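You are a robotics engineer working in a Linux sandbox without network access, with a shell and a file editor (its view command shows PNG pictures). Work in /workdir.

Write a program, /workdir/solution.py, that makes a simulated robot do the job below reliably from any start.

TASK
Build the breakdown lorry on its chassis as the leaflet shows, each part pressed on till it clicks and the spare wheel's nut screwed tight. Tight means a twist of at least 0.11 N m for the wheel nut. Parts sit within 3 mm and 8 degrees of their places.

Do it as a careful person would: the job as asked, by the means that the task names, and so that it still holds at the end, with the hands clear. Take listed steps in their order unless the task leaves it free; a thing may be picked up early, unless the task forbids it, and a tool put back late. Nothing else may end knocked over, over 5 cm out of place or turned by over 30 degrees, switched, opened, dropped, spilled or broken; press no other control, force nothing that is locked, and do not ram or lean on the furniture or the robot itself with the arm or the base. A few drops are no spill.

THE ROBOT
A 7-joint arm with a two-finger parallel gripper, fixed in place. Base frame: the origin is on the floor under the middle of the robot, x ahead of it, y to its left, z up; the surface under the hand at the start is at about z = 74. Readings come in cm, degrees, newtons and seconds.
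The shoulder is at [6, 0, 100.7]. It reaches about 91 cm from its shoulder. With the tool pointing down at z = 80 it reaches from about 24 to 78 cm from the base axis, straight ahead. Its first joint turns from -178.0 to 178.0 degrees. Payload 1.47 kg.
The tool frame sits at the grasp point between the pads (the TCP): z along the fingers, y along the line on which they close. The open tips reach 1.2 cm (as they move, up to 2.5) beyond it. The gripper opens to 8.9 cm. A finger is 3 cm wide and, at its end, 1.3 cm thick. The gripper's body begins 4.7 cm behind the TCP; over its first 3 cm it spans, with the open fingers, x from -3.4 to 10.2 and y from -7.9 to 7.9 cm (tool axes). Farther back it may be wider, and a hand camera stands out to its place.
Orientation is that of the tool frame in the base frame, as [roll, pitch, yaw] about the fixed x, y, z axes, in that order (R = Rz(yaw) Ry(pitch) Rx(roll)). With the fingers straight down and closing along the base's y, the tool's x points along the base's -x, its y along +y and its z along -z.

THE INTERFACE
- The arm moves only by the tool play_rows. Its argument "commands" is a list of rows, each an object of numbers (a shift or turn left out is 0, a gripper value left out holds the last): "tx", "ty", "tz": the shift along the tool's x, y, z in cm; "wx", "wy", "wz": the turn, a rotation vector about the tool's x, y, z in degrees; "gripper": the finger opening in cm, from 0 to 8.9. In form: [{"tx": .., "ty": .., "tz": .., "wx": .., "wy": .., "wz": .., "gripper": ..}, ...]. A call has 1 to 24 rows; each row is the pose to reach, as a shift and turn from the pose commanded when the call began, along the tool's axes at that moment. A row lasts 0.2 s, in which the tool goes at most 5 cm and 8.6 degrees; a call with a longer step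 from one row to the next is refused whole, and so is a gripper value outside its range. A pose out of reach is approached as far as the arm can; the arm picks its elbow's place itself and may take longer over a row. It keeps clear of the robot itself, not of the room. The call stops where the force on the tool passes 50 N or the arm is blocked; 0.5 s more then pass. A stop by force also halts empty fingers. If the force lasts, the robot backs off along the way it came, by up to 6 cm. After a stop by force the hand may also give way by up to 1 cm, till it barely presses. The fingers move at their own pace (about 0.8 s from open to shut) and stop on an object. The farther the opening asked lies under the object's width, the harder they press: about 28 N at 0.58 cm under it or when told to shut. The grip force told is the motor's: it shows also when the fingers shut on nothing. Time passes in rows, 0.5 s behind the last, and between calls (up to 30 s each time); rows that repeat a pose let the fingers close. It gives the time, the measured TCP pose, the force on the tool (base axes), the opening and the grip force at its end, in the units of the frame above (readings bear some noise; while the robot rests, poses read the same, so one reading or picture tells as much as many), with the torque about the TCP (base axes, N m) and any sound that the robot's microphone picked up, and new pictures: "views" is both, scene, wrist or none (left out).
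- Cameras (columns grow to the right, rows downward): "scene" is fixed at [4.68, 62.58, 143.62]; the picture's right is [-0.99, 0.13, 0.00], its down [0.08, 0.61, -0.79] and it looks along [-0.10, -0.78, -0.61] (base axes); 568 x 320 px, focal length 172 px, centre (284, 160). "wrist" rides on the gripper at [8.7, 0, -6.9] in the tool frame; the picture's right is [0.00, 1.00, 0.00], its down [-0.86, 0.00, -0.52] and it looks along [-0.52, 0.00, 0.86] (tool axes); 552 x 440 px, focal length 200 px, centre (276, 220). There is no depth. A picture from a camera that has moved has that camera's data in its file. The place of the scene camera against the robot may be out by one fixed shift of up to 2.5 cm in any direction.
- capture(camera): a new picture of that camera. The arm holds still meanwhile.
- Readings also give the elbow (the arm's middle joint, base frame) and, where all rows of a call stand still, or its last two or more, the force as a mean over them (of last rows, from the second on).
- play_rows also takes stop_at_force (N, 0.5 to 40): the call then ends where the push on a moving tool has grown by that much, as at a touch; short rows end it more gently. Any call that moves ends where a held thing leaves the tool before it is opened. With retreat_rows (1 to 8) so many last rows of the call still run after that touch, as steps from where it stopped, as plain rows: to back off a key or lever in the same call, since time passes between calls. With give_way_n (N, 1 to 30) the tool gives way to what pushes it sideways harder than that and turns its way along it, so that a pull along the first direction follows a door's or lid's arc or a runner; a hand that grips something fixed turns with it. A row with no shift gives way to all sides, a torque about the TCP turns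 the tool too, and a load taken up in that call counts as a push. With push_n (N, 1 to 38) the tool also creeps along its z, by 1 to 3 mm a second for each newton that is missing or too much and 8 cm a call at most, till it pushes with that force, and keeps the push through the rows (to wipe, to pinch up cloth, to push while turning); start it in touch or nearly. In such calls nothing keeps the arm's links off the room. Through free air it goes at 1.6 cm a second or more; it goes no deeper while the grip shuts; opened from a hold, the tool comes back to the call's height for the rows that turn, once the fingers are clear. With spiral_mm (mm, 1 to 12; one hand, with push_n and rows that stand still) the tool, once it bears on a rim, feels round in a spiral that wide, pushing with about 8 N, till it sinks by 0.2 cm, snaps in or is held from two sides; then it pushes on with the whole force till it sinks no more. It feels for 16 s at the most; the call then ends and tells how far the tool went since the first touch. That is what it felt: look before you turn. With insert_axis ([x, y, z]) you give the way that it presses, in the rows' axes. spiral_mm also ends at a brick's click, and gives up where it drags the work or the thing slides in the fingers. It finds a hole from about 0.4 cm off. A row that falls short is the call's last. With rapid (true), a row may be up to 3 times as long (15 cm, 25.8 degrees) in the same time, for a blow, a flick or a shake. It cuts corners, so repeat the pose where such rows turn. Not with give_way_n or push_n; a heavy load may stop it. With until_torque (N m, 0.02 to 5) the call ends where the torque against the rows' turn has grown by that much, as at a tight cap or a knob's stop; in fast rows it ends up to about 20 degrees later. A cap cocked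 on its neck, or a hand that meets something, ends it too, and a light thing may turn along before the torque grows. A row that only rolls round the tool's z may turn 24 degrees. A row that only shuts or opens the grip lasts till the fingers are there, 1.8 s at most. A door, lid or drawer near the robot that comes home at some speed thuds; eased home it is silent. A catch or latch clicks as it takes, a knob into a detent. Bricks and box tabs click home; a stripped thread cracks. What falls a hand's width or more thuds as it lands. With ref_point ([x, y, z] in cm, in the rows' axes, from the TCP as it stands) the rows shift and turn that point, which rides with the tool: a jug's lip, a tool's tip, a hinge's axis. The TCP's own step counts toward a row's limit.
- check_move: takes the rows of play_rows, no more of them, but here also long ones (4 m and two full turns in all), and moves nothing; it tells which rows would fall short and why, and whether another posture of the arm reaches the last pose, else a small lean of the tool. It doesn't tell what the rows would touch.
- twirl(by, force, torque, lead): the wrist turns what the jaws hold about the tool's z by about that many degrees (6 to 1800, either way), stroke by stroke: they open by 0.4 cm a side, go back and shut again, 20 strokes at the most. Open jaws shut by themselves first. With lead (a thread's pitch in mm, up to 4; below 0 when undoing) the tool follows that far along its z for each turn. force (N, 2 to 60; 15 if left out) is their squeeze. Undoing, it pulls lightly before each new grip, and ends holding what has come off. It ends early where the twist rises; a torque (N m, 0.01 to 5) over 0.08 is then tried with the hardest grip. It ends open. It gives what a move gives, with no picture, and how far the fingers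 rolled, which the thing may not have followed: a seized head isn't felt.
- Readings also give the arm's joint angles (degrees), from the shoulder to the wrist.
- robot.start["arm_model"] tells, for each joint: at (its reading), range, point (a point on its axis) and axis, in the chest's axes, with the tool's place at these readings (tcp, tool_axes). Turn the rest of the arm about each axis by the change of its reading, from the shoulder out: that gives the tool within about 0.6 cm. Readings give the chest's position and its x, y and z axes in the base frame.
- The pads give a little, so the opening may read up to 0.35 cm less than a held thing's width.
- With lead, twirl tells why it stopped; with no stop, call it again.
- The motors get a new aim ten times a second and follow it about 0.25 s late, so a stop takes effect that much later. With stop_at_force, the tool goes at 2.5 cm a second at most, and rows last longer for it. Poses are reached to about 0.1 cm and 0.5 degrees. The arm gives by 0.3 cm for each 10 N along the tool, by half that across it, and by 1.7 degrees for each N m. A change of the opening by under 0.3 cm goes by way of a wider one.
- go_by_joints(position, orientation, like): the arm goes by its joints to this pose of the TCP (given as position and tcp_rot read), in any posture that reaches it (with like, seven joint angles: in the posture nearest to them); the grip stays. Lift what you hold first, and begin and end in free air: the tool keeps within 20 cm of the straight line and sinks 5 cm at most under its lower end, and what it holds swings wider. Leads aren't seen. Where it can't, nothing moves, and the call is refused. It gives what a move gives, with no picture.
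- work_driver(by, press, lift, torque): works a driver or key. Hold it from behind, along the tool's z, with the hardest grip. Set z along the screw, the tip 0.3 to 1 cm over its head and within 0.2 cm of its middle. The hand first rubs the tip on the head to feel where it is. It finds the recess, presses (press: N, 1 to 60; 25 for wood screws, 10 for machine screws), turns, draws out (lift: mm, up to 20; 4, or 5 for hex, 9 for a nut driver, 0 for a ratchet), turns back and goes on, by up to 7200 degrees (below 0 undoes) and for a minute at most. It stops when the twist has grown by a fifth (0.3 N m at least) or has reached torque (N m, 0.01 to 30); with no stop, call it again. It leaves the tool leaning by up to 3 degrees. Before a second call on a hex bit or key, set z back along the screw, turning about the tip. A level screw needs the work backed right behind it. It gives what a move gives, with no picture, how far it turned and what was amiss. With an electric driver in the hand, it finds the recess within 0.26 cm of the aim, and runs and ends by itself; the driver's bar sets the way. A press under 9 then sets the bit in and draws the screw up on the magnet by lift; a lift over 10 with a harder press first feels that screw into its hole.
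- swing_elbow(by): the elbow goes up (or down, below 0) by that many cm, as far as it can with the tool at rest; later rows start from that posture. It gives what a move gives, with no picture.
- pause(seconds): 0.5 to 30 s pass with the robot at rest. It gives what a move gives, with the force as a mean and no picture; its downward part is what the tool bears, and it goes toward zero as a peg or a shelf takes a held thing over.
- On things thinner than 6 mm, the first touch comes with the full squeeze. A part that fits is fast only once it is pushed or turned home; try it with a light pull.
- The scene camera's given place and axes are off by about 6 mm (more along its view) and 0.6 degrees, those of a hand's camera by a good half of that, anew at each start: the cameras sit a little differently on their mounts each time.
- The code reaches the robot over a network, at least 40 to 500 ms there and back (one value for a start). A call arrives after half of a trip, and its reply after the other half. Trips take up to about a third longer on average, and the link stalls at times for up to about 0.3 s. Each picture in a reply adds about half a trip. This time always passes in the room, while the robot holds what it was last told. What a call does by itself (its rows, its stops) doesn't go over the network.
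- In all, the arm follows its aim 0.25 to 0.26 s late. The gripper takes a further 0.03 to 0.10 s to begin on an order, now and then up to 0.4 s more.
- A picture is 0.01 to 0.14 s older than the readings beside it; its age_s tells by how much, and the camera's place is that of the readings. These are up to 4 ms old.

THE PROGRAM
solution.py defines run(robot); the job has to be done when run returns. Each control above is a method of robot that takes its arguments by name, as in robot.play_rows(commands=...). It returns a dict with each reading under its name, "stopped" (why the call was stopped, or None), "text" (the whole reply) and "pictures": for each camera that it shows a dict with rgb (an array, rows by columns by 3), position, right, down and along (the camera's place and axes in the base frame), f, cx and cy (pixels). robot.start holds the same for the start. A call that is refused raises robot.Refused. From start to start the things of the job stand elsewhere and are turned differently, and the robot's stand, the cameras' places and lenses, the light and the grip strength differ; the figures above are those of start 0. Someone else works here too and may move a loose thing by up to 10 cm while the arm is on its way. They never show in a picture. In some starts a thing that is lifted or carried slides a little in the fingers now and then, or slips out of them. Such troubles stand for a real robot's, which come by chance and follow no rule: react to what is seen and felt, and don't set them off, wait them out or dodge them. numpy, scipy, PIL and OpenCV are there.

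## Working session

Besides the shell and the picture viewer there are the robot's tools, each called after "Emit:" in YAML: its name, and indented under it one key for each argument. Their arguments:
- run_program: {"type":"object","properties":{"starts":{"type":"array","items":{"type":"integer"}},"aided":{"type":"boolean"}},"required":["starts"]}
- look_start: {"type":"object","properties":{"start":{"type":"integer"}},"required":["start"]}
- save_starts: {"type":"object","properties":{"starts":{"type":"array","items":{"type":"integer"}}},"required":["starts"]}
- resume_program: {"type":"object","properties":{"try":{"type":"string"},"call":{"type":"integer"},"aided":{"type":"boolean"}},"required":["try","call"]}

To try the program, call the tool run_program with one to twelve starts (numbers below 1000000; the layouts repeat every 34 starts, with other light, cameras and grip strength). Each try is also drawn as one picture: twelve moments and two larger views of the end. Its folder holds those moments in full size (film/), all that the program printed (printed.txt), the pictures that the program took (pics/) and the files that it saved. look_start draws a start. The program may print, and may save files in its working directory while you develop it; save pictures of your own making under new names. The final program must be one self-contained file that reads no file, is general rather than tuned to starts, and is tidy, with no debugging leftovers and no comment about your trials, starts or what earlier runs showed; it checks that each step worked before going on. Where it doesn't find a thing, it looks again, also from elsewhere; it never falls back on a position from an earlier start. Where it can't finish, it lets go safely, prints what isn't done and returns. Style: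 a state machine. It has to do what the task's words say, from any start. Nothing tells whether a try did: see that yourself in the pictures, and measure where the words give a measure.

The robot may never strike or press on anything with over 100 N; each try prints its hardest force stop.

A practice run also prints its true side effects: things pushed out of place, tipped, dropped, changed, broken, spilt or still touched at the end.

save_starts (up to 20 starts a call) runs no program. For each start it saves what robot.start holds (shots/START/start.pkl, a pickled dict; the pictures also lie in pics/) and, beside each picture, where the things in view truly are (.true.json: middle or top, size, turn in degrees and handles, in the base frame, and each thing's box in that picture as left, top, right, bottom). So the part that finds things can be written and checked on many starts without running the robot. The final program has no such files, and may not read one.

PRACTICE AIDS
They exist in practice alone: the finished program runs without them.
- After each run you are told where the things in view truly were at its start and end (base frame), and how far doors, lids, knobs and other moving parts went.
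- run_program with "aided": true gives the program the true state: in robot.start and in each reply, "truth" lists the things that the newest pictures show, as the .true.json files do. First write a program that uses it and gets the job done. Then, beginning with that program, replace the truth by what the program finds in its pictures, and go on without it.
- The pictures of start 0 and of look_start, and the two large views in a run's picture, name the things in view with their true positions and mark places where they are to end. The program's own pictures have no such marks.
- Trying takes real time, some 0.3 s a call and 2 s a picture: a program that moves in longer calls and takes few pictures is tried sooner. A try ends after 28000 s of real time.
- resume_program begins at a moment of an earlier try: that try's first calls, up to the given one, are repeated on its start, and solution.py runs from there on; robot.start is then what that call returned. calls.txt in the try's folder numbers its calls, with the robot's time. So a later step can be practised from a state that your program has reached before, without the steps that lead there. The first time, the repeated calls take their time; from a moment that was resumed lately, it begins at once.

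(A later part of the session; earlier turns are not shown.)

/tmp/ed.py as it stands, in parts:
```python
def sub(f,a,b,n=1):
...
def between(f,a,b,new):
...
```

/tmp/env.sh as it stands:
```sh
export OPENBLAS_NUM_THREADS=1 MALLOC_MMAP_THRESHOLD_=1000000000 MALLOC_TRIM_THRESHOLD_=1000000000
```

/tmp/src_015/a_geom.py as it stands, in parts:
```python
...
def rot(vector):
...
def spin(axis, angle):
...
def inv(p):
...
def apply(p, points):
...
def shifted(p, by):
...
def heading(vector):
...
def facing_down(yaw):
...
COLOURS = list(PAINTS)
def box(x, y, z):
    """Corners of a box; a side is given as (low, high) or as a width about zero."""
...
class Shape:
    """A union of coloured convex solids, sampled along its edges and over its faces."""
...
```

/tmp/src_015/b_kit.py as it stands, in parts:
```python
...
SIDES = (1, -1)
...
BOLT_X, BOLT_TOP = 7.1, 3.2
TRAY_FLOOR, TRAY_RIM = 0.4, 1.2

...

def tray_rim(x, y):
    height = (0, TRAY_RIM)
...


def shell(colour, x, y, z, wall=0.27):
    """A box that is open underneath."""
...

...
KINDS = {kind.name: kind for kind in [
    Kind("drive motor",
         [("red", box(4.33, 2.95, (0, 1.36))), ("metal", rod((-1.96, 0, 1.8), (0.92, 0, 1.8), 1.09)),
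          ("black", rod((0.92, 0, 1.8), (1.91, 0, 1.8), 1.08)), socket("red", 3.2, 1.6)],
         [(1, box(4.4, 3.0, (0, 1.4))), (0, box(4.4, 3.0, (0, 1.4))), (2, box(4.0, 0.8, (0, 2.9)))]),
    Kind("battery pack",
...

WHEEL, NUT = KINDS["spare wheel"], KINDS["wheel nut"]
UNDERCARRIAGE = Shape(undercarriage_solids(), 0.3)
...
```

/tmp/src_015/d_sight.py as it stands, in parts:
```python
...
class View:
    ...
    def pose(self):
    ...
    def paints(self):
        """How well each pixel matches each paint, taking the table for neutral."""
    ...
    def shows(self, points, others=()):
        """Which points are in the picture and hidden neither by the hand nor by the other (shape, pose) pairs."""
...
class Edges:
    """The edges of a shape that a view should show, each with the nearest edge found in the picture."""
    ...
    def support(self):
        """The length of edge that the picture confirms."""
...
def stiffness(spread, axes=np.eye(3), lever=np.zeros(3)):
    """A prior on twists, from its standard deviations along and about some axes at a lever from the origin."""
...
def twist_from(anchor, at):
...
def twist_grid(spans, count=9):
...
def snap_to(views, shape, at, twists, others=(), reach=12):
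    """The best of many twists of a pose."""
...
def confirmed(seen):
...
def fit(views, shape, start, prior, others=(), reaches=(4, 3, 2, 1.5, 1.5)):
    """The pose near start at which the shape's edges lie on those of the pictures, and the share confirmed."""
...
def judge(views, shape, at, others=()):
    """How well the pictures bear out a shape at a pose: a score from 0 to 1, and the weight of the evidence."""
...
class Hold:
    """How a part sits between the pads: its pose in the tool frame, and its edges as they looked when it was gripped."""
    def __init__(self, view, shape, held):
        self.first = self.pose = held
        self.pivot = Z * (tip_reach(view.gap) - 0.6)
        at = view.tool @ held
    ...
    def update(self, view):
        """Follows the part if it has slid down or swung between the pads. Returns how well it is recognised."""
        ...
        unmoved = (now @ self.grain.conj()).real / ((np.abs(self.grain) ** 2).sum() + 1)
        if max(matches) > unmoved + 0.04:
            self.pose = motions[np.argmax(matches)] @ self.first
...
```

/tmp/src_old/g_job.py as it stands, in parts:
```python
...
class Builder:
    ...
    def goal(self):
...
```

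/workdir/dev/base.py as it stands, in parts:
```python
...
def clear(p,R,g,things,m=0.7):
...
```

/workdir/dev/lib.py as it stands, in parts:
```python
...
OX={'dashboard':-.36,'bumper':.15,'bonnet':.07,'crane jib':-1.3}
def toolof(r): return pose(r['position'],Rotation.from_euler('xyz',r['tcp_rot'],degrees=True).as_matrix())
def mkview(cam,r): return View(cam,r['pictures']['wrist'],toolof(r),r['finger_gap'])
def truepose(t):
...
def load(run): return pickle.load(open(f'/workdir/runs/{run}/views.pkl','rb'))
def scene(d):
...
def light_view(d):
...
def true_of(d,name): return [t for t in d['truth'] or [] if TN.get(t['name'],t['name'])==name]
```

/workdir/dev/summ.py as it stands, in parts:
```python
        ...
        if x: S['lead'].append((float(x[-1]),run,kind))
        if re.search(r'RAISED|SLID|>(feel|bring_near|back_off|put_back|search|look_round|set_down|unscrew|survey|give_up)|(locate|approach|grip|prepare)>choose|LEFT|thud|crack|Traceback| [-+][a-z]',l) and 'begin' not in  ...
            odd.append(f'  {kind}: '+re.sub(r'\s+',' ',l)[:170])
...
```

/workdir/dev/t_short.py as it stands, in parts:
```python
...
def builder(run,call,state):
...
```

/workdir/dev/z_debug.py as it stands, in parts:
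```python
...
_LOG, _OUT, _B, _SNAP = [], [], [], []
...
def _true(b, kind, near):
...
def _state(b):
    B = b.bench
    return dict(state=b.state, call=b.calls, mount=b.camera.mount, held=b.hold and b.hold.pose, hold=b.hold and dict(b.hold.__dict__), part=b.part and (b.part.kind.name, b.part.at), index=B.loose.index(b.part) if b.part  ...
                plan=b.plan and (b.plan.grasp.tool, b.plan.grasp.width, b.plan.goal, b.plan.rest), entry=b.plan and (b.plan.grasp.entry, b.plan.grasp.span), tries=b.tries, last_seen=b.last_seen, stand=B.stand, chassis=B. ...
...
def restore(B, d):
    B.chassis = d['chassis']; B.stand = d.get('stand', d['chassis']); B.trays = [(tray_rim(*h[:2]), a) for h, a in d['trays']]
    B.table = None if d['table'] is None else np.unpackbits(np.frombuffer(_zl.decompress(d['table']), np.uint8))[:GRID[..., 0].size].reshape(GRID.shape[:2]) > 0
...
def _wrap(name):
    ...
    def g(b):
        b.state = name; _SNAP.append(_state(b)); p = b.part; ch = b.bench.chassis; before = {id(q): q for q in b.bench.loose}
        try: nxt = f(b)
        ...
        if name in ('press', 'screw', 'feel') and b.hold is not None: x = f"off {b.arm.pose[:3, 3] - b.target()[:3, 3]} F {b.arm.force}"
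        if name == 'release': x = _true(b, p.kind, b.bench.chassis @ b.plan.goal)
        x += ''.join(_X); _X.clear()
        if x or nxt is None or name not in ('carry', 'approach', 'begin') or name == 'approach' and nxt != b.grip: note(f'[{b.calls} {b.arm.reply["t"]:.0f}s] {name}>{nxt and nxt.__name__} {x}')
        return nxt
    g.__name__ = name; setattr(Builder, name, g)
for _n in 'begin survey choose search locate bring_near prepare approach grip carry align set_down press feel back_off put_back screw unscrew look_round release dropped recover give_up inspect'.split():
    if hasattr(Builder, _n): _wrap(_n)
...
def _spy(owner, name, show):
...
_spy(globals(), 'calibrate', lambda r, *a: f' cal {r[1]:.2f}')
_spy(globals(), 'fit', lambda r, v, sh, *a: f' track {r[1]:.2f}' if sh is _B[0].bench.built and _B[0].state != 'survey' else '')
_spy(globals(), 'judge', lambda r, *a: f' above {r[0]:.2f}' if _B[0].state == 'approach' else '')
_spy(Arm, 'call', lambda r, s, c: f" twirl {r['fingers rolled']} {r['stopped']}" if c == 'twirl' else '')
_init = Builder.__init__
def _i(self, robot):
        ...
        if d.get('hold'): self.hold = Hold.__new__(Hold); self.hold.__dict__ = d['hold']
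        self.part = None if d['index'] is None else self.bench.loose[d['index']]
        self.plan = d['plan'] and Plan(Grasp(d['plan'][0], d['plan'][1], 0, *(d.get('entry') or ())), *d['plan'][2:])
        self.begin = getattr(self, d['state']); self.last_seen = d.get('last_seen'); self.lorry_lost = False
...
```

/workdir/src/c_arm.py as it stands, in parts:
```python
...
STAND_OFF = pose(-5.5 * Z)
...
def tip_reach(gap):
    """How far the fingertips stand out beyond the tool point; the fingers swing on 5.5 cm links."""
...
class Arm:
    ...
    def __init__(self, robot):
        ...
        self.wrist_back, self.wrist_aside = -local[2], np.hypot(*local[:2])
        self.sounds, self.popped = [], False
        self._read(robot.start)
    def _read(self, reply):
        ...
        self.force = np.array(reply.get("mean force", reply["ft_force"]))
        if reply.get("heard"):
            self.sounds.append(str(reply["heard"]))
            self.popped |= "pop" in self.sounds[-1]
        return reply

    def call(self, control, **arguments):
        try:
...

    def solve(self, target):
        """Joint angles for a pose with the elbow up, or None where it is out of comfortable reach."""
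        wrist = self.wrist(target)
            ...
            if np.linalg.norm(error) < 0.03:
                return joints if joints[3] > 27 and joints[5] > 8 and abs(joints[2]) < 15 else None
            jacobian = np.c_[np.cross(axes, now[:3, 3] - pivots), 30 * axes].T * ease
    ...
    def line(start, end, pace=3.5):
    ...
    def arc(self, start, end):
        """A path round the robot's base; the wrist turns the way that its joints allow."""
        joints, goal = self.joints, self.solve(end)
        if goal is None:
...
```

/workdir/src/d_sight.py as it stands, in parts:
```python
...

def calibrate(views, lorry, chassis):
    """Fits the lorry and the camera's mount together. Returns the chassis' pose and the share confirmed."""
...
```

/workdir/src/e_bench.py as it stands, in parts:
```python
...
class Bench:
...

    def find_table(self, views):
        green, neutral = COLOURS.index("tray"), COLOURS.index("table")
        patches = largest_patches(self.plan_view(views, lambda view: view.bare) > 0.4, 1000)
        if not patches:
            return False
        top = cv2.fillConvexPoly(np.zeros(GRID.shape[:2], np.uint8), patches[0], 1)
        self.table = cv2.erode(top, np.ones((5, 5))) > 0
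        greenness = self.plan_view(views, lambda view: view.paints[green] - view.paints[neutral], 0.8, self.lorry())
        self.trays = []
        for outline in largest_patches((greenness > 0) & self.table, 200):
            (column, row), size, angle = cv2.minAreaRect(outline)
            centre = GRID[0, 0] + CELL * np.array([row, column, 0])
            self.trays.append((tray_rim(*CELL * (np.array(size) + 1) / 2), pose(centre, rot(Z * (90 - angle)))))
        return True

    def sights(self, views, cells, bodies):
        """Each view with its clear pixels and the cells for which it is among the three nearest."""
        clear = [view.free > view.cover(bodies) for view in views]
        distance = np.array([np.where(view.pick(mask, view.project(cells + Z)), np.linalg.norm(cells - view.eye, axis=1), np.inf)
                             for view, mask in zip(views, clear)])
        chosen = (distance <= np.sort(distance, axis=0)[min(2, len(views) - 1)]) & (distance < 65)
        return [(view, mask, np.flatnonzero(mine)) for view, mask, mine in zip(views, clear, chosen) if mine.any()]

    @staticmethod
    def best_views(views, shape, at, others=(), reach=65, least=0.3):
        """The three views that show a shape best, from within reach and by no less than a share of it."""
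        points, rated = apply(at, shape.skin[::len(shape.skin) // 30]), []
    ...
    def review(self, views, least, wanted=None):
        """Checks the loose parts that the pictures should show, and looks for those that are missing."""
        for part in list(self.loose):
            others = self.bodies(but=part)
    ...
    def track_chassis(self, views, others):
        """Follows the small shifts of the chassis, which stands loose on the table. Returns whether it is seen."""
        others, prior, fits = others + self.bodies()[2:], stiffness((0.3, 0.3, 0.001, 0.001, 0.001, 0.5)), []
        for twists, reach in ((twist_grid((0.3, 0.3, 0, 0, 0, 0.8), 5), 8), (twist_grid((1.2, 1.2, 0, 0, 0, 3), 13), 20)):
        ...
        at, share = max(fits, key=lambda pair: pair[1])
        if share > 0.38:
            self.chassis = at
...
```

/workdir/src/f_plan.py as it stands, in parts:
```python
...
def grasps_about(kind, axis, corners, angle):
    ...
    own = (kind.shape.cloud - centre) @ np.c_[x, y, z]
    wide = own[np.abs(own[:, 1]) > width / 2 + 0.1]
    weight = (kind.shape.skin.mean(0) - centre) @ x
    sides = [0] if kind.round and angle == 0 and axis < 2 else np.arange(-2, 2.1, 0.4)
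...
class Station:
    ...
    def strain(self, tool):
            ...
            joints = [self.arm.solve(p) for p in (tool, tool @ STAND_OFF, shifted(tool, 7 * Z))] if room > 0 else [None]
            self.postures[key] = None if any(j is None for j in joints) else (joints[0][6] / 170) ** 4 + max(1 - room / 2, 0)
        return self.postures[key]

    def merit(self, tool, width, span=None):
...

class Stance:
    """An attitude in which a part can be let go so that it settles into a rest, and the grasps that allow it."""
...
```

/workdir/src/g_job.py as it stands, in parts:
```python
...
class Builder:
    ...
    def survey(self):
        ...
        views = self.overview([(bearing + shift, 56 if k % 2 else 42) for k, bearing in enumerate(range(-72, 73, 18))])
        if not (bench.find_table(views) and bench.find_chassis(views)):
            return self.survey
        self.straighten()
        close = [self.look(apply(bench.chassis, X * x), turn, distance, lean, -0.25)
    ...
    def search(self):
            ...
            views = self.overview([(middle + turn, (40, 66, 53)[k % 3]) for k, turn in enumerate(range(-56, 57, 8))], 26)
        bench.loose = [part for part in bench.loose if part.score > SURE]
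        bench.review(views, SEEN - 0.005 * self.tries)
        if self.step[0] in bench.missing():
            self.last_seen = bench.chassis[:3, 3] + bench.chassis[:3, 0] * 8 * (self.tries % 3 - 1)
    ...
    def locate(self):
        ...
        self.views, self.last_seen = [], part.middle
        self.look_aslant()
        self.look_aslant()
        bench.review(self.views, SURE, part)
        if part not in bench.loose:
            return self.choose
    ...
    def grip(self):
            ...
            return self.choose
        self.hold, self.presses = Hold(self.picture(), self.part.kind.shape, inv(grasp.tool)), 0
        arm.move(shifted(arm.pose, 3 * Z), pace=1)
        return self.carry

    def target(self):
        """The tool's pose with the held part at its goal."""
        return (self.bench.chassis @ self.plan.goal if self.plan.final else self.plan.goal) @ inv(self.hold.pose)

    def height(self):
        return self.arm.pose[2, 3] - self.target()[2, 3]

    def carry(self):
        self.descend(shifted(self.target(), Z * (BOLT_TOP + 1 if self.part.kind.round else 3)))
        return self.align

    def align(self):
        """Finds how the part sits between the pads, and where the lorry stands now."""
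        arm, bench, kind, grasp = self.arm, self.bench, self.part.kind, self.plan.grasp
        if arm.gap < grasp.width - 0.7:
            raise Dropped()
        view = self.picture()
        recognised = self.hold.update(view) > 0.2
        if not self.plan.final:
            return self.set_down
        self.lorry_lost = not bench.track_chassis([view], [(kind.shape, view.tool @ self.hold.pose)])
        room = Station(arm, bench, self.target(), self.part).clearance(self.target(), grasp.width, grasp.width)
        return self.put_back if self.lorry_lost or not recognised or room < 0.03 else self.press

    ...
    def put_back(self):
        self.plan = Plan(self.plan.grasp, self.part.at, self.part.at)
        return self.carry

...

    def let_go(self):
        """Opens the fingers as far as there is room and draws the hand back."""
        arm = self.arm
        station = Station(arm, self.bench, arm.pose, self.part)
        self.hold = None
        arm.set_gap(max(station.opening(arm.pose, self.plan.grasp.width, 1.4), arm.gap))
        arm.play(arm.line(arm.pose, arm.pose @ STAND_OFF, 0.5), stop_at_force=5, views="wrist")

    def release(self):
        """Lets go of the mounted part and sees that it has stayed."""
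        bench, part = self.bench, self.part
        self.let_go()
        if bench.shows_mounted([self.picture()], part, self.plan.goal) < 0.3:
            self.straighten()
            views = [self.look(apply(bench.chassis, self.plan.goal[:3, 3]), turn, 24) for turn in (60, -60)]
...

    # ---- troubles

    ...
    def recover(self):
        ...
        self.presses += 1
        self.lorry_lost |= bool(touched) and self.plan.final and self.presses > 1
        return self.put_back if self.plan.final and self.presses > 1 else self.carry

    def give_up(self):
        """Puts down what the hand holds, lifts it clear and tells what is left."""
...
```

View /tmp/o.png

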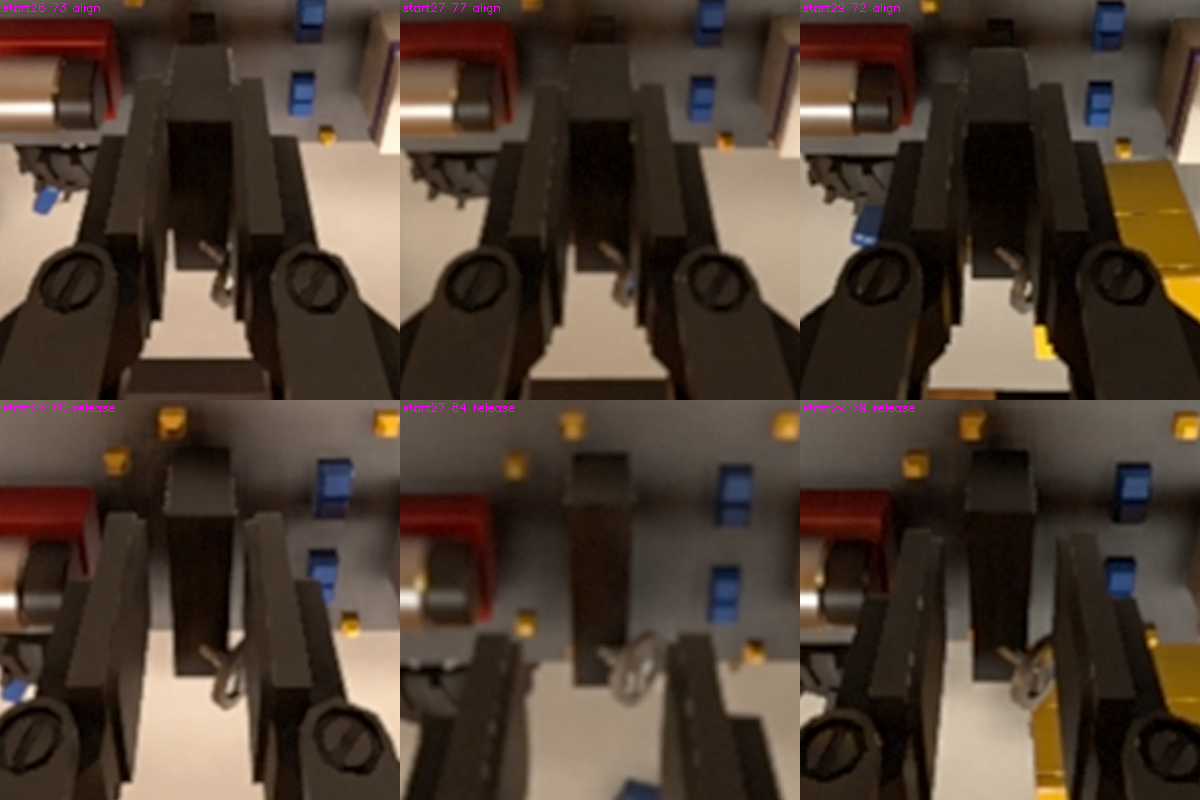

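```bash
cd /workdir; . /tmp/env.sh; rm -rf /tmp/src_017; cp -r src /tmp/src_017; cat /tmp/ed.py; python - <<'E'
import sys; sys.path.insert(0,'/tmp')
from ed import *
# ---- trays
sub('src/b_kit.py','TRAY_FLOOR, TRAY_RIM = 0.4, 1.2','TRAY_FLOOR = 0.4')
between('src/b_kit.py','def tray_rim(x, y):','def shell(','''def rim_solids(x, y, height, wall):
    return ([("tray", box((s * (x / 2 - wall), s * x / 2), y, (0, height))) for s in SIDES]
            + [("tray", box(x, (s * (y / 2 - wall), s * y / 2), (0, height))) for s in SIDES])


''')
sub('src/b_kit.py','WHEEL, NUT = KINDS["spare wheel"], KINDS["wheel nut"]','''WHEEL, NUT, STACK = KINDS["spare wheel"], KINDS["wheel nut"], KINDS["exhaust stack"]
TRAY_RIM = Shape(rim_solids(25, 26, 1.2, 0.6), 0.3)
TRAY_OUTLINE = Shape([("tray", np.vstack([box(24.9, 25.9, (1.15, 1.2)), box(24.2, 25.2, (0, 0.1))]))], 0.3)''')
sub('src/d_sight.py','def calibrate(views, lorry, chassis):','''def track(views, shape, start, others):
    """Follows a thing that may have been pushed a little over the table. Returns its pose and the share confirmed."""
    prior, fits = stiffness((0.3, 0.3, 0.001, 0.001, 0.001, 0.5)), []
    for twists, reach in ((twist_grid((0.3, 0.3, 0, 0, 0, 0.8), 5), 8), (twist_grid((1.2, 1.2, 0, 0, 0, 3), 13), 20)):
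        fits.append(fit(views, shape, snap_to(views, shape, start, twists, others, reach), prior, others, (3, 2, 1.5, 1.5)))
        if fits[-1][1] > 0.5:
            break
    return max(fits, key=lambda pair: pair[1])


def calibrate(views, lorry, chassis):''')
f='src/e_bench.py'
between(f,'    def find_table(self, views):','    def sights(','''    def find_table(self, views):
        patches = largest_patches(self.plan_view(views, lambda view: view.bare) > 0.4, 1000)
        if patches:
            top = cv2.fillConvexPoly(np.zeros(GRID.shape[:2], np.uint8), patches[0], 1)
            self.table = cv2.erode(top, np.ones((5, 5))) > 0
        return bool(patches)

    def find_trays(self, views):
        green, neutral = COLOURS.index("tray"), COLOURS.index("table")
        greenness = self.plan_view(views, lambda view: view.paints[green] - view.paints[neutral], 0.8, self.lorry())
        self.trays = []
        for outline in largest_patches((greenness > 0) & self.table, 200):
            (column, row), _, angle = cv2.minAreaRect(outline)
            centre = GRID[0, 0] + CELL * np.array([row, column, 0])
            near = sorted(views, key=lambda view: np.linalg.norm(view.eye - centre))[:6]
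            fits = [track(near, TRAY_OUTLINE, pose(centre, rot(Z * (turn - angle))), self.lorry()) for turn in (0, 90)]
            self.trays.append((TRAY_RIM, max(fits, key=lambda pair: pair[1])[0]))

    def track_trays(self, views):
        for k, (_, at) in enumerate(self.trays):
            if near := self.best_views(views, TRAY_OUTLINE, at, reach=40, least=0.5):
                at, share = track(near, TRAY_OUTLINE, at, self.lorry() + [part.body for part in self.loose])
                if share > 0.5:
                    self.trays[k] = TRAY_RIM, at

''')
sub(f,'''        """Checks the loose parts that the pictures should show, and looks for those that are missing."""
''','''        """Checks the trays and loose parts that the pictures should show, and looks for the parts that are missing."""
        self.track_trays(views)
''')
between(f,'        others, prior, fits = others + self.bodies()[2:]','        if share > 0.38:','''        at, share = track(views, self.built, self.chassis, others + self.bodies()[2:])
''')
sub('src/g_job.py','''        bench.find_table(views)
        bench.loose, self''','''        bench.find_table(views)
        bench.find_trays(views)
        bench.loose, self''')
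# ---- reach
f='src/c_arm.py'
sub(f,'''    def solve(self, target):
        """Joint angles for a pose with the elbow up, or None where it is out of comfortable reach."""''','''    def solve(self, target, at_ease=True):
        """Joint angles for a pose with the elbow up, or None where the arm cannot come there, or not at ease."""''')
sub(f,'return joints if joints[3] > 27 and joints[5] > 8 and abs(joints[2]) < 15 else None','return joints if not at_ease or joints[3] > 27 and joints[5] > 8 and abs(joints[2]) < 15 else None')
sub(f,'joints, goal = self.joints, self.solve(end)','joints, goal = self.joints, self.solve(end, at_ease=False)')
sub(f,'self.sounds, self.popped = [], False','self.sounds = Counter()')
between(f,'        if reply.get("heard"):','        return reply\n\n    def call','''        self.sounds.update({sound: str(reply.get("heard")).count(sound) for sound in ("snap", "pop")})
''')
f='src/f_plan.py'
sub(f,'''            self.postures[key] = None if any(j is None for j in joints) else (joints[0][6] / 170) ** 4 + max(1 - room / 2, 0)
''','''            self.postures[key] = None if any(j is None for j in joints) else (
                (joints[0][6] / 170) ** 4 + max(1 - joints[2][5] / 30, 0) + max(1 - room / 2, 0))
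''')
sub(f,'''    wide = own[np.abs(own[:, 1]) > width / 2 + 0.1]
''','''    wide = np.vstack([own[np.abs(own[:, 1]) > width / 2 + 0.1] + s * 0.4 * X for s in SIDES])
''')
sub(f,'class Stance:','''def plan_pressing(arm, bench, kind, place):
    """The tool pose in which the shut fingers bear on a mounted part from above and on nothing else; or None."""
    at = bench.chassis @ place
    station, own = Station(arm, bench, at), apply(at, kind.shape.cloud)
    for yaw in range(0, 360, 90):
        tool = at @ pose(Z * (kind.shape.high[2] + tip_reach(0)), facing_down(yaw))
        while hand_clearance(apply(inv(tool), own), 0, 0) > 0.1:
            tool = shifted(tool, -0.1 * Z)
        if station.merit(shifted(tool, 0.4 * Z), 0) is not None:
            return tool
    return None


class Stance:''')
E
grep -n "popped\|sounds" src/*.py dev/z_debug.py; grep -h "^     !" runs/015_start9/trace.txt | tail -3 | cut -c1-120; python - <<'E'
import pickle,glob
print(glob.glob('/workdir/runs/00*/*')[:60])
E
```

```text
def sub(f,a,b,n=1):
    f='/workdir/'+f; s=open(f).read(); assert s.count(a)>=1 and (n==0 or s.count(a)==n),(f,a,s.count(a)); open(f,'w').write(s.replace(a,b))
def between(f,a,b,new):
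    f='/workdir/'+f; s=open(f).read(); i=s.index(a); j=s.index(b,i) if b else len(s); open(f,'w').write(s[:i]+new+s[j:])
src/c_arm.py:76:        self.sounds = Counter()
src/c_arm.py:84:        self.sounds.update({sound: str(reply.get("heard")).count(sound) for sound in ("snap", "pop")})
src/g_job.py:172:        if self.arm.popped or not self.bench.steps_left:
src/g_job.py:321:        return any("snap" in sound for sound in self.arm.sounds)
src/g_job.py:327:        arm.sounds.clear()
src/g_job.py:403:        """Looks at the lorry when it is finished or something has popped; a part that is astray is mounted again."""
src/g_job.py:415:        self.arm.popped = False
     ! 378 press stopped in row 13: the force on the tool changed snap [1.7, -2.4, 0.4] [48.6, 41.9, 86.36] 
     ! 397 press stopped in row 12: the force on the tool changed snap [-4.4, -2.7, 0.8] [58.98, 36.1, 85.16] 
     ! 418 press None snap [-1.6, 2.0, 1.5] [58.7, 35.89, 87.79] 
['/workdir/runs/009_start13/calls.txt', '/workdir/runs/009_start13/solution.py', '/workdir/runs/009_start13/printed.txt', '/workdir/runs/009_start13/log.pkl', '/workdir/runs/009_start13/film.png', '/workdir/runs/007_start14/calls.txt', '/workdir/runs/007_start14/solution.py', '/workdir/runs/007_start14/printed.txt', '/workdir/runs/007_start14/film.png', '/workdir/runs/005_start6/calls.txt', '/workdir/runs/005_start6/solution.py', '/workdir/runs/005_start6/printed.txt', '/workdir/runs/005_start6/log.pkl', '/workdir/runs/005_start6/film.png', '/workdir/runs/009_start27/calls.txt', '/workdir/runs/009_start27/solution.py', '/workdir/runs/009_start27/printed.txt', '/workdir/runs/009_start27/log.pkl', '/workdir/runs/009_start27/film.png', '/workdir/runs/009_start0/calls.txt', '/workdir/runs/009_start0/solution.py', '/workdir/runs/009_start0/printed.txt',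 '/workdir/runs/009_start0/log.pkl', '/workdir/runs/009_start0/film.png', '/workdir/runs/009_start19/calls.txt', '/workdir/runs/009_start19/solution.py', '/workdir/runs/009_start19/printed.txt', '/workdir/runs/009_start19/log.pkl', '/workdir/runs/009_start19/film.png', '/workdir/runs/009_start28/calls.txt', '/workdir/runs/009_start28/solution.py', '/workdir/runs/009_start28/printed.txt', '/workdir/runs/009_start28/log.pkl', '/workdir/runs/009_start28/film.png', '/workdir/runs/002_start1/pics', '/workdir/runs/009_start16/calls.txt', '/workdir/runs/009_start16/solution.py', '/workdir/runs/009_start16/printed.txt', '/workdir/runs/009_start16/log.pkl', '/workdir/runs/009_start16/film.png', '/workdir/runs/009_start17/calls.txt', '/workdir/runs/009_start17/solution.py', '/workdir/runs/009_start17/printed.txt', '/workdir/runs/009_start17/log.pkl', '/workdir/runs/009_start17/film.png', '/workdir/runs/004_start6/calls.txt', '/workdir/runs/004_start6/solution.py', '/workdir/runs/004_start6/printed.txt', '/workdir/runs/004_start6/log.pkl', '/workdir/runs/004_start6/film.png', '/workdir/runs/006_start14/calls.txt', '/workdir/runs/006_start14/solution.py', '/workdir/runs/006_start14/printed.txt', '/workdir/runs/006_start14/film.png', '/workdir/runs/009_start6/calls.txt', '/workdir/runs/009_start6/solution.py', '/workdir/runs/009_start6/printed.txt', '/workdir/runs/009_start6/log.pkl', '/workdir/runs/009_start6/film.png', '/workdir/runs/009_start14/calls.txt']
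```

```bash
cd /workdir; . /tmp/env.sh; python - <<'E'
import sys; sys.path.insert(0,'/tmp')
from ed import *
f='src/d_sight.py'
sub(f,'''        self.first = self.pose = held
''','''        self.shape, self.first, self.pose = shape, held, held
''')
between(f,'        if max(matches) > unmoved + 0.04:',None,'''        moved = motions[np.argmax(matches)] @ self.first
        before, after = (judge([view], self.shape, view.tool @ held)[0] for held in (self.pose, moved))
        if max(matches) > unmoved + 0.04 and after > before - 0.12:
            self.pose = moved
            return max(matches)
        return max(unmoved, before - 0.25)

    def follow_roll(self, view):
        """Finds how far a part with a round stem and a square foot has rolled about its own axis."""
        rolls = np.arange(-45, 46, 1.5)
        merits = []
        for roll in rolls:
            at = view.tool @ self.pose @ spin(Z, roll)
            at = fit([view], self.shape, at, stiffness((0.05, 0.05, 0.05, 0.01, 0.01, 0.01)), reaches=(2,))[0]
            edges = Edges(view, self.shape, at, 1.5)
            merits.append(edges.support() - 0.5 * edges.size.sum() - 0.03 * abs(roll))
        roll = spin(Z, rolls[np.argmax(merits)])
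        self.first, self.pose = self.first @ roll, self.pose @ roll
''')
f='src/g_job.py'
sub(f,'if self.arm.popped or not','if self.arm.sounds["pop"] or not')
sub(f,'''        self.look_aslant()
        self.look_aslant()
        bench.review(self.views, SURE, part)
        if part not in bench.loose:''','''        self.look_aslant()
        self.look_aslant()
        bench.review(self.views, SURE, part)
        if part not in bench.loose or self.arm.sounds["pop"]:''')
sub(f,'return any("snap" in sound for sound in self.arm.sounds)','return self.arm.sounds["snap"] > 0')
sub(f,'arm.sounds.clear()','arm.sounds["snap"] = 0')
between(f,'        self.hold, self.presses = Hold(','    def target(self):','''        self.hold, self.presses = Hold(self.picture(), self.part.kind.shape, inv(grasp.tool)), 0
        return self.lift

    def lift(self):
        """Lifts the part; its looks are noted anew if something has stood between it and the camera."""
        arm, hold, others = self.arm, self.hold, self.bench.bodies(but=self.part)
        view = self.picture()
        for _ in range(3):
            points = apply(view.tool @ hold.pose, hold.shape.cloud)
            hidden = view.shows(points, others).sum() < 0.92 * view.shows(points).sum()
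            arm.move(shifted(arm.pose, 3 * Z), pace=1, views="wrist" if hidden else "none")
            if not hidden:
                break
            view = self.picture()
            self.hold = Hold(view, hold.shape, hold.pose)
        return self.square_up if self.part.kind is STACK and self.plan.final else self.carry

    def square_up(self):
        """A stack may roll between the pads; its black foot is looked at against the table beside the lorry."""
        outward = self.bench.chassis[:3, 1] * np.sign(self.plan.goal[1, 3])
        self.travel(self.cleared([shifted(self.target(), 8 * outward)])[0], views="wrist")
        view = self.picture()
        self.hold.update(view)
        self.hold.follow_roll(view)
        return self.carry

''')
sub(f,'''        self.plan = Plan(self.plan.grasp, self.part.at, self.part.at)
''','''        grasp = self.plan.grasp
        self.plan = Plan(grasp, self.part.at @ grasp.entry @ inv(grasp.tool), self.part.at)
''')
between(f,'    def let_go(self):','    def release(self):','''    def let_go(self):
        """Opens the fingers as far as there is room and draws the hand back; if it catches, a little to either side."""
        arm = self.arm
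        station = Station(arm, self.bench, arm.pose, self.part)
        self.hold = None
        arm.set_gap(max(station.opening(arm.pose, self.plan.grasp.width, 1.4), arm.gap))
        start = arm.pose
        for aside in (0, 0.25, -0.25):
            beside = start @ pose(aside * X)
            path = arm.line(arm.pose, beside, 0.5) + arm.line(beside, beside @ STAND_OFF, 0.5)
            if not arm.play(path, stop_at_force=5, views="wrist")["stopped"]:
                break

''')
between(f,'        self.arm.popped = False','    # ---- troubles','''        astray, sounds = len(bench.mounted) - len(kept), self.arm.sounds
        sounds["pop"] = max(sounds["pop"] - astray, 0)
        if astray:
            bench.rebuild(kept)
            self.last_seen = apply(bench.chassis, self.step[1][:3, 3])
            return self.look_round
        if sounds["pop"]:
            return self.press_again
        if bench.steps_left:
            return self.choose
        print("The lorry is built.")
        return None

    def press_again(self):
        """What has popped off may have sunk back onto its studs: presses on each part, the latest first, till it clicks."""
        arm, pops = self.arm, self.arm.sounds["pop"]
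        arm.sounds.clear()
        for kind, place in reversed(self.bench.mounted):
            tool = None if kind.round or arm.sounds["snap"] >= pops else plan_pressing(arm, self.bench, kind, place)
            if tool is not None:
                self.descend(shifted(tool, Z), 0)
                arm.play(arm.line(arm.pose, shifted(tool, -0.8 * Z), 0.11), stop_at_force=12)
                arm.move(tool @ STAND_OFF, pace=1)
        return self.choose

''')
between(f,'        self.lorry_lost |= bool(touched) and','    def give_up','''        if self.presses < 2:
            return self.carry
        if self.plan.final:
            self.lorry_lost |= bool(touched)
        else:
            self.bench.tried += [self.target()] * 2
        return self.put_back

''')
sub(f,'''        bench.loose = [part for part in bench.loose if part.score > SURE]
''','''        bench.loose = [part for part in bench.loose if part.score > SURE]
        bench.find_trays(views)
''')
# dev layer
f='dev/z_debug.py'
sub(f,'B.trays = [(tray_rim(*h[:2]), a) for h, a in','B.trays = [(TRAY_RIM, a) for h, a in')
sub(f,'hold=b.hold and dict(b.hold.__dict__)',"hold=b.hold and dict(b.hold.__dict__, shape=None)")
sub(f,"self.part = None if d['index'] is None else self.bench.loose[d['index']]","self.part = None if d['index'] is None else self.bench.loose[d['index']]\n        if self.hold: self.hold.shape = self.part.kind.shape")
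sub(f,'give_up inspect','give_up inspect lift square_up press_again')
sub(f,"        if name == 'release':","        if name in ('square_up',): x = _true(b, p.kind, b.arm.pose @ b.hold.pose)\n        if name == 'lift' and b.calls - c0 > 1: x = f'HIDDEN {b.calls - c0}'\n        if name == 'release':")
sub(f,"b.state = name; _SNAP","c0 = b.calls; b.state = name; _SNAP")
sub(f,"name not in ('carry', 'approach', 'begin')","name not in ('carry', 'approach', 'begin', 'lift')")
sub(f,"_spy(Arm, 'call'","_spy(Hold, 'follow_roll', lambda r, h, v: f' roll {heading((inv(inv(_B[0].plan.grasp.tool)) @ h.pose)[:, 0]):.1f}')\n_spy(Arm, 'call'")
sub(f,"_spy(globals(), 'fit', lambda r, v, sh, *a:","_spy(globals(), 'track', lambda r, v, sh, *a:")
sub(f,"if _B[0].state == 'approach' else","if _B[0].state == 'approach' else")
sub('dev/lib.py',"def toolof(r)","def tray_rim(x,y): return TRAY_RIM if (x,y)==(12.5,13) else Shape(rim_solids(2*x,2*y,1.2,.6),.3)\ndef toolof(r)")
sub('dev/summ.py','|LEFT|thud','|LEFT|HIDDEN| pop|! \\d+ (release|set_down|approach|carry|lift) stop|press_again|thud')
E
sh dev/build.sh; cat > dev/q1.py <<'E'
from lib import *
# stack roll on grip pictures with a wrong belief; tray tracking; hold update regression
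for run in sorted(glob.glob('/workdir/runs/017_*')):
    L=load(run.split('/')[-1]); out=[]
    for d in L:
        if d['state']=='grip' and d['part'][0]=='exhaust stack':
            v,B=scene(d); held=inv(d['plan'][0]); others=[p.body for p in B.loose if np.linalg.norm(p.at-d['part'][1])>.1]
            P=apply(v.tool@held,STACK.shape.cloud); hid=v.shows(P,others).sum()/v.shows(P).sum(); e=[]
            for wrong in (0,5,-8,20,-35):
                h=Hold(v,STACK.shape,held@spin(Z,wrong)); t0=time.time(); h.follow_roll(v); e.append(heading((inv(held)@h.pose)[:,0]))
            out.append(f'vis {hid:.2f} {np.array(e)} {time.time()-t0:.1f}s')
    print(run[-7:],*out)
E
python dev/q1.py
```

```text
2241 solution.py
start16 vis 1.00 [ 1.5  0.5 -0.5  0.5 -0.5] 0.6s vis 1.00 [4.5 3.5 1.  3.5 1. ] 0.6s
start20 vis 0.89 [ 24.   23.   23.5  23.  -66.5] 0.5s vis 1.00 [-1.5 -1.  -0.5 -1.  -0.5] 0.6s
start21 vis 0.88 [-4.5 -4.  -3.5 -4.  -3.5] 0.5s vis 1.00 [-1.5 -1.  -3.5 -1.  -3.5] 0.5s
start23
start24 vis 1.00 [-3.  -4.  -3.5 -4.  -3.5] 0.5s vis 1.00 [1.5 2.  1.  2.  1. ] 0.4s
start26 vis 0.83 [ 12.   12.5  14.5  12.5 -75.5] 0.4s vis 1.00 [0.  0.5 1.  0.5 1. ] 0.5s
start27 vis 0.88 [ 12.   11.   11.5  11.  -78.5] 0.4s vis 1.00 [3.  3.5 2.5 3.5 2.5] 0.4s
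start29 vis 1.00 [-4.5 -2.5 -3.5 -2.5 -3.5] 0.4s vis 1.00 [-3.   3.5 -2.   3.5 -2. ] 0.5s
_start9 vis 0.94 [-4.5 -4.  -2.  18.5 -2. ] 0.4s vis 1.00 [-1.5 -1.  -0.5 -1.  -0.5] 0.4s
```

```bash
cd /workdir; . /tmp/env.sh; python - <<'E'
import sys; sys.path.insert(0,'/tmp')
from ed import *
between('src/d_sight.py','        rolls = np.arange(-45, 46, 1.5)',None,'''        at, prior = view.tool @ self.pose, stiffness((0.1, 0.1, 0.1, 0.01, 0.01, 30))
        fits = [fit([view], self.shape, at @ spin(Z, roll), prior, reaches=(3, 2, 1.5, 1.5)) for roll in range(-36, 37, 12)]
        rolls = [(heading((inv(at) @ found)[:, 0]) + 45) % 90 - 45 for found, _ in fits]
        roll = rolls[np.argmax([share - 0.002 * abs(roll) for (_, share), roll in zip(fits, rolls)])]
        if abs(roll) > 2.5:
            self.first, self.pose = self.first @ spin(Z, roll), self.pose @ spin(Z, roll)
''')
sub('src/g_job.py','< 0.92 * view.shows','< 0.97 * view.shows')
E
sed -i 's/for wrong in (0,5,-8,20,-35)/for wrong in (0,5,-8,20,-35,43)/; s/e.append(heading((inv(held)@h.pose)\[:,0\]))/e.append(round((heading((inv(held)@h.pose)[:,0])+45)%90-45,1))/' dev/q1.py; python dev/q1.py
```

```text
start16 vis 1.00 [ 0.   1.3 -0.   1.5  1.   1.4] 0.1s vis 1.00 [ 0.   1.2  0.9 -0.2  0.6  1.2] 0.1s
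start20 vis 0.89 [ -7.8   9.6  -8.   12.5 -20.3  26.3] 0.1s vis 1.00 [ 0.  -1.9 -1.7 -1.8 -1.7 -1.6] 0.1s
start21 vis 0.88 [ -3.4  -3.7  -3.8  22.8  -3.3 -44.5] 0.1s vis 1.00 [ 0.  -0.8 -0.8 -0.7 -0.7 -0.7] 0.1s
start23
start24 vis 1.00 [ 0.  -1.7 -1.7 -1.6 -2.  -1.7] 0.1s vis 1.00 [0.  1.3 1.3 1.4 1.5 1.9] 0.1s
start26 vis 0.83 [ 13.2  10.4   9.   11.1 -37.5  26.1] 0.1s vis 1.00 [0.  0.9 0.3 0.1 0.3 0.5] 0.1s
start27 vis 0.88 [  2.9   8.8 -19.5  12.4 -35.    9.9] 0.1s vis 1.00 [0.  0.7 0.7 0.7 0.8 0.9] 0.1s
start29 vis 1.00 [ 0.  -1.  -1.  -1.4 -0.6 -0.6] 0.1s vis 1.00 [0.  1.1 1.1 1.1 1.  1.1] 0.1s
_start9 vis 0.94 [-2.7 -4.1 -2.4 20.  44.6 43. ] 0.1s vis 1.00 [ 0.  -1.4 -1.4 -1.4 -1.4 -1.4] 0.1s
```

```bash
cd /workdir; . /tmp/env.sh; python - <<'E'
import sys; sys.path.insert(0,'/tmp')
from ed import *
between('src/d_sight.py','        at, prior = view.tool @ self.pose, stiffness((0.1',None,'''        at, reaches = view.tool @ self.pose, (3, 2, 1.5, 1.5)
        best, top = 0, fit([view], self.shape, at, stiffness((0.1, 0.1, 0.1, 0.01, 0.01, 0.01)), (), reaches)[1] + 0.02
        for guess in range(-36, 37, 12):
            found, share = fit([view], self.shape, at @ spin(Z, guess), stiffness((0.1, 0.1, 0.1, 0.01, 0.01, 30)), (), reaches)
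            roll = (heading((inv(at) @ found)[:, 0]) + 45) % 90 - 45
            if share - 0.002 * abs(roll) > top:
                best, top = roll, share - 0.002 * abs(roll)
        self.first, self.pose = self.first @ spin(Z, best), self.pose @ spin(Z, best)
''')
E
python dev/q1.py; cat > dev/q2.py <<'E'
from lib import *
from t_short import builder
E=[];H=[]
for run in sorted(glob.glob('/workdir/runs/017_*'))[int(sys.argv[1])::2]:
    run=run.split('/')[-1]; L=load(run); d=[d for d in L if d['state']=='locate'][0]; _,B=scene(d)
    V=[light_view(dict(e,mount=d['mount'])) for e in L if e['state']=='survey'][:9]; B.find_trays(V); trays=B.trays; T={}; del V
    def err():
        return max(min(np.abs(apply(at,box(25,26,(0,0)))[:,None,:2]-apply(pose(t['centre'],rot(Z*t['yaw'])),box(25,26,(0,0)))[None,:,:2]).max(2).min(1).max() for t in T.values()) for _,at in trays)
    e=[]; grip=None
    for a,b in zip(L,L[1:]):
        T.update({t['name']:t for t in b['truth'] if 'tray' in t['name']})
        if a['state']==b['state']=='locate' and len(T)==2:
            v,B=scene(b); B.trays=trays; B.track_trays([light_view(a),v]); e.append(err())
        if b['state']=='grip' and b['part']: grip=b
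        if b['state']=='align' and a['state']=='grip':
            k=KINDS[b['part'][0]]; h=Hold(light_view(a),k.shape,inv(a['plan'][0])); v=light_view(b); r=h.update(v); t=min(true_of(b,k.name),key=lambda t:np.linalg.norm(t['centre']-b['tool'][:3,3]),default=None)
            if t and t['tilt']<5:
                er=(v.tool@h.pose)[:3,3]-truepose(t)[:3,3]
                if np.abs(er[:2]).max()>.17 or h.pose is not h.first or r<.4: print('   ',run[4:],b['call'],k.name,'%.2f'%r,er,twist_from(h.first,h.pose)[[0,2,4]])
    print(run,len(trays),'tray err first %.2f median %.2f max %.2f'%(e[0],np.median(e),max(e)))
if sys.argv[1]=='0':
  for run in('017_start24','017_start9'):
    S,_=pickle.load(open(f'/workdir/runs/{run}/snaps.pkl','rb')); d=S[-1]; b=builder(run,d['call'],d['state']); M=b.bench.mounted
    for n in (3,5,15):
        b.bench.rebuild(M[:n]); print(n,[(k.name,None if (t:=plan_pressing(b.arm,b.bench,k,p)) is None else round((inv(b.bench.chassis)@t)[2,3]-tip_reach(0),1)) for k,p in M[:n] if not k.round])
E
python dev/q2.py 0 > /tmp/a.txt 2>&1 & python dev/q2.py 1 > /tmp/b.txt 2>&1; wait; cat /tmp/a.txt /tmp/b.txt | sed 's/np.float64//g'
```

```text
start16 vis 1.00 [ 0.   1.3 -0.   1.5  1.   1.4] 0.1s vis 1.00 [ 0.   1.2  0.9 -0.2  0.6  1.2] 0.1s
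start20 vis 0.89 [  0.    5.   -8.   20.  -20.3  43. ] 0.1s vis 1.00 [ 0.  -1.9 -1.7 -1.8 -1.7 -1.6] 0.1s
start21 vis 0.88 [ 0.   5.  -8.  20.  -3.3 43. ] 0.1s vis 1.00 [ 0.   5.  -0.8 -0.7 -0.7 43. ] 0.1s
start23
start24 vis 1.00 [-1.5 -1.7 -1.7 -1.6 -2.  43. ] 0.1s vis 1.00 [0.  5.  1.3 1.4 1.5 1.9] 0.1s
start26 vis 0.83 [  0.   5.   9.  20. -35.  43.] 0.1s vis 1.00 [0.  0.9 0.3 0.1 0.3 0.5] 0.1s
start27 vis 0.88 [  0.    8.8 -19.5  20.  -35.    9.9] 0.1s vis 1.00 [0.  5.  0.7 0.7 0.8 0.9] 0.1s
start29 vis 1.00 [ 0.  -1.  -1.  -1.4 -0.6 43. ] 0.1s vis 1.00 [0.  5.  1.1 1.1 1.  1.1] 0.1s
_start9 vis 0.94 [  0.   -4.1  -8.   20.  -35.   43. ] 0.1s vis 1.00 [ 0.  -1.4 -1.4 -1.4 -1.4 43. ] 0.1s
017_start16 2 tray err first 0.23 median 0.22 max 0.32
017_start21 2 tray err first 0.13 median 0.16 max 0.34
    start24 154 bumper 0.77 [ 0.01 -0.03 -0.01] [0.   0.18 0.  ]
    start24 176 bonnet 0.95 [0.05 0.2  0.09] [0. 0. 0.]
017_start24 2 tray err first 0.23 median 0.26 max 0.61
    start27 30 battery pack 0.96 [-0.06  0.01  0.03] [-0.06  0.24 -2.  ]
    start27 99 seat 0.67 [-0.04  0.   -0.06] [0.09 0.29 3.  ]
017_start27 2 tray err first 0.17 median 0.22 max 0.55
017_start9 2 tray err first 0.25 median 0.25 max 0.32
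3 [('battery pack', (2.6)), ('drive motor', (2.9)), ('dashboard', (3.4))]
5 [('battery pack', (2.6)), ('drive motor', (2.9)), ('dashboard', (3.4)), ('seat', (4.0)), ('seat', (4.0))]
15 [('battery pack', None), ('drive motor', None), ('dashboard', None), ('seat', None), ('seat', None), ('cab', None), ('bumper', None), ('bonnet', (3.8)), ('light bar', (8.6)), ('exhaust stack', (7.8)), ('exhaust stack', (7.8)), ('crane post', None), ('crane jib', (8.8))]
3 [('battery pack', (2.6)), ('drive motor', (2.9)), ('dashboard', (3.4))]
5 [('battery pack', (2.6)), ('drive motor', (2.9)), ('dashboard', (3.4)), ('seat', (4.0)), ('seat', (4.0))]
15 [('battery pack', None), ('drive motor', None), ('dashboard', None), ('seat', None), ('seat', None), ('cab', None), ('bumper', None), ('bonnet', (3.8)), ('light bar', (8.6)), ('exhaust stack', (7.8)), ('exhaust stack', (7.8)), ('crane post', None), ('crane jib', (8.8))]
    start20 28 battery pack 0.87 [ 0.01 -0.02  0.09] [-0.   0.3  0. ]
    start20 70 dashboard 0.89 [0.19 0.03 0.18] [0.07 0.1  2.  ]
    start20 106 seat 0.72 [-0.    0.06  0.12] [-0.   0.3  0. ]
017_start20 2 tray err first 0.20 median 0.20 max 0.46
017_start23 2 tray err first 0.18 median 0.25 max 0.42
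    start26 119 seat 0.39 [0.01 0.03 0.04] [0. 0. 0.]
    start26 155 seat 0.35 [-0.01  0.01  0.07] [0. 0. 0.]
    start26 189 seat 0.50 [ 0.12 -0.06 -0.11] [0.09 0.16 2.  ]
017_start26 2 tray err first 0.38 median 0.27 max 0.38
    start29 143 cab 0.80 [-0.02 -0.08  0.16] [0.11 0.72 1.  ]
017_start29 2 tray err first 0.10 median 0.31 max 0.36
```

```bash
cd /workdir; . /tmp/env.sh; python - <<'E'
import sys; sys.path.insert(0,'/tmp')
from ed import *
sub('src/d_sight.py','0.002 * abs(roll)','0.001 * abs(roll)',2)
between('src/e_bench.py','    def track_trays(','    def sights(','''    def track_trays(self, views):
        others = self.lorry() + [part.body for part in self.loose]
        for k, (_, at) in enumerate(self.trays):
            if near := self.best_views(views, TRAY_OUTLINE, at, reach=40, least=0.5):
                moved, share = track(near, TRAY_OUTLINE, at, others)
                if share > max(0.5, confirmed([Edges(view, TRAY_OUTLINE, at, 1.5, others) for view in near]) + 0.2):
                    self.trays[k] = TRAY_RIM, moved

''')
between('src/f_plan.py','    station, own = Station(arm, bench, at), apply','class Stance:','''    station, own, tools = Station(arm, bench, at), apply(at, kind.shape.cloud), []
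    for yaw in range(0, 360, 90):
        tool = at @ pose(Z * (kind.shape.high[2] + tip_reach(0) + 0.1), facing_down(yaw))
        while hand_clearance(apply(inv(tool), own), 0, 0) > 0.1:
            tool = shifted(tool, -0.1 * Z)
        tools += [tool] if station.merit(shifted(tool, 0.4 * Z), 0) is not None else []
    return min(tools, key=lambda tool: tool[2, 3], default=None)


''')
E
python dev/q2.py 0 > /tmp/a.txt 2>&1 & python dev/q2.py 1 > /tmp/b.txt 2>&1; wait; cat /tmp/a.txt /tmp/b.txt | sed 's/np.float64//g' | grep -v "^    " | cut -c1-330 | head -13; (python dev/t_plan.py 23 >/tmp/a.txt; python dev/t_plan.py 0 9 >>/tmp/a.txt) & python dev/t_plan.py 12 19 33 > /tmp/b.txt; wait; cat /tmp/a.txt /tmp/b.txt
```

```text
017_start16 2 tray err first 0.17 median 0.13 max 0.31
017_start21 2 tray err first 0.13 median 0.13 max 0.13
017_start24 2 tray err first 0.11 median 0.26 max 0.61
017_start27 2 tray err first 0.08 median 0.08 max 0.27
017_start9 2 tray err first 0.25 median 0.25 max 0.35
3 [('battery pack', (2.7)), ('drive motor', (3.0)), ('dashboard', (3.4))]
5 [('battery pack', (2.7)), ('drive motor', (3.0)), ('dashboard', (3.4)), ('seat', (4.0)), ('seat', (4.0))]
15 [('battery pack', None), ('drive motor', None), ('dashboard', None), ('seat', None), ('seat', None), ('cab', None), ('bumper', None), ('bonnet', (3.9)), ('light bar', (8.6)), ('exhaust stack', (7.9)), ('exhaust stack', (7.9)), ('crane post', None), ('crane jib', (8.8))]
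3 [('battery pack', (2.7)), ('drive motor', (2.9)), ('dashboard', (3.4))]
5 [('battery pack', (2.7)), ('drive motor', (2.9)), ('dashboard', (3.4)), ('seat', (4.0)), ('seat', (4.0))]
15 [('battery pack', None), ('drive motor', None), ('dashboard', None), ('seat', None), ('seat', None), ('cab', None), ('bumper', None), ('bonnet', (3.8)), ('light bar', (8.6)), ('exhaust stack', (7.8)), ('exhaust stack', (7.8)), ('crane post', None), ('crane jib', (8.8))]
017_start20 2 tray err first 0.15 median 0.22 max 0.46
017_start23 2 tray err first 0.18 median 0.42 max 0.42
battery pack   w 2.6 q 1.90 lean 0 toolx   90 tip [ 0.   -0.    1.25] room 1.25 0.68
drive motor    w 3.0 q 0.96 lean 0 toolx    0 tip [0.   0.   0.65] room 0.35 0.65
dashboard      w 5.2 q 1.11 lean 0 toolx    0 tip [0.   0.   1.45] room 0.65 0.88
seat           w 2.4 q 1.74 lean 0 toolx    0 tip [-0.05  0.    1.15] room 1.15 0.44
seat           w 1.0 q 0.68 lean 0 toolx   90 tip [0.6  0.4  3.05] room 3.05 0.45
cab            w 6.0 q 2.00 lean 0 toolx   90 tip [ 0.   -0.    5.45] room 4.37 1.48
bumper         w 1.6 q -0.52 lean 10 toolx   90 tip [ 0.   -0.09  1.31] room 0.27 0.12
bonnet         w 5.8 q 1.91 lean 0 toolx    0 tip [0.   0.   2.15] room 1.31 1.29
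spare wheel    w 5.8 q 1.29 lean 0 toolx   30 tip [0.   0.   0.65] room 0.65 0.61
wheel nut      w 2.6 q 0.87 lean 0 toolx   90 tip [0.   0.   0.55] room 0.55 0.64
light bar      w 1.6 q 0.86 lean 0 toolx   90 tip [0.   0.   0.35] room 0.35 0.40
exhaust stack  w 1.4 q 1.14 lean 0 toolx   -0 tip [0.8  0.   3.25] room 2.33 0.63
exhaust stack  w 1.4 q 1.14 lean 0 toolx   -0 tip [0.8  0.   3.25] room 2.39 0.63
crane post     w 2.4 q 1.96 lean 0 toolx   90 tip [ 0.   -0.    2.05] room 0.85 1.13
crane jib      w 2.6 q 0.64 lean 10 toolx    0 tip [0.4  0.   0.81] room 0.55 0.52
23 55s [seat r=46 skew 0 lean 0->0 tilt 0 7s]; [bonnet r=77 skew 0 lean 20->20 tilt 0 7s]
0 44s dashboard q=0.5 lean 10; [crane post r=81 skew 0 lean 30->30 tilt 0 8s]
9 52s drive motor q=0.7 lean 10; [bonnet r=78 skew 0 lean 20->20 tilt 0 8s]; [wheel nut r=77 skew 0 lean 20->20 tilt 0 6s]; [light bar r=85 skew 15 lean 40->40 tilt 0 8s]; crane jib q=0.7 lean 10
12 34s bonnet q=1.4 lean 10; [light bar r=42 skew 0 lean 10->60 tilt 20 5s]; [crane jib r=73 skew 0 lean 40->40 tilt 0 2s]
19 41s [dashboard r=55 skew 0 lean 4->60 tilt 10 5s]; [seat r=82 skew 0 lean 40->40 tilt 0 3s]; bonnet q=0.5 lean 20; [wheel nut r=43 skew 0 lean 10->10 tilt 0 5s]
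33 43s [bumper r=41 skew 38 lean 20->20 tilt 0 13s]; light bar q=-0.9 lean 10
```

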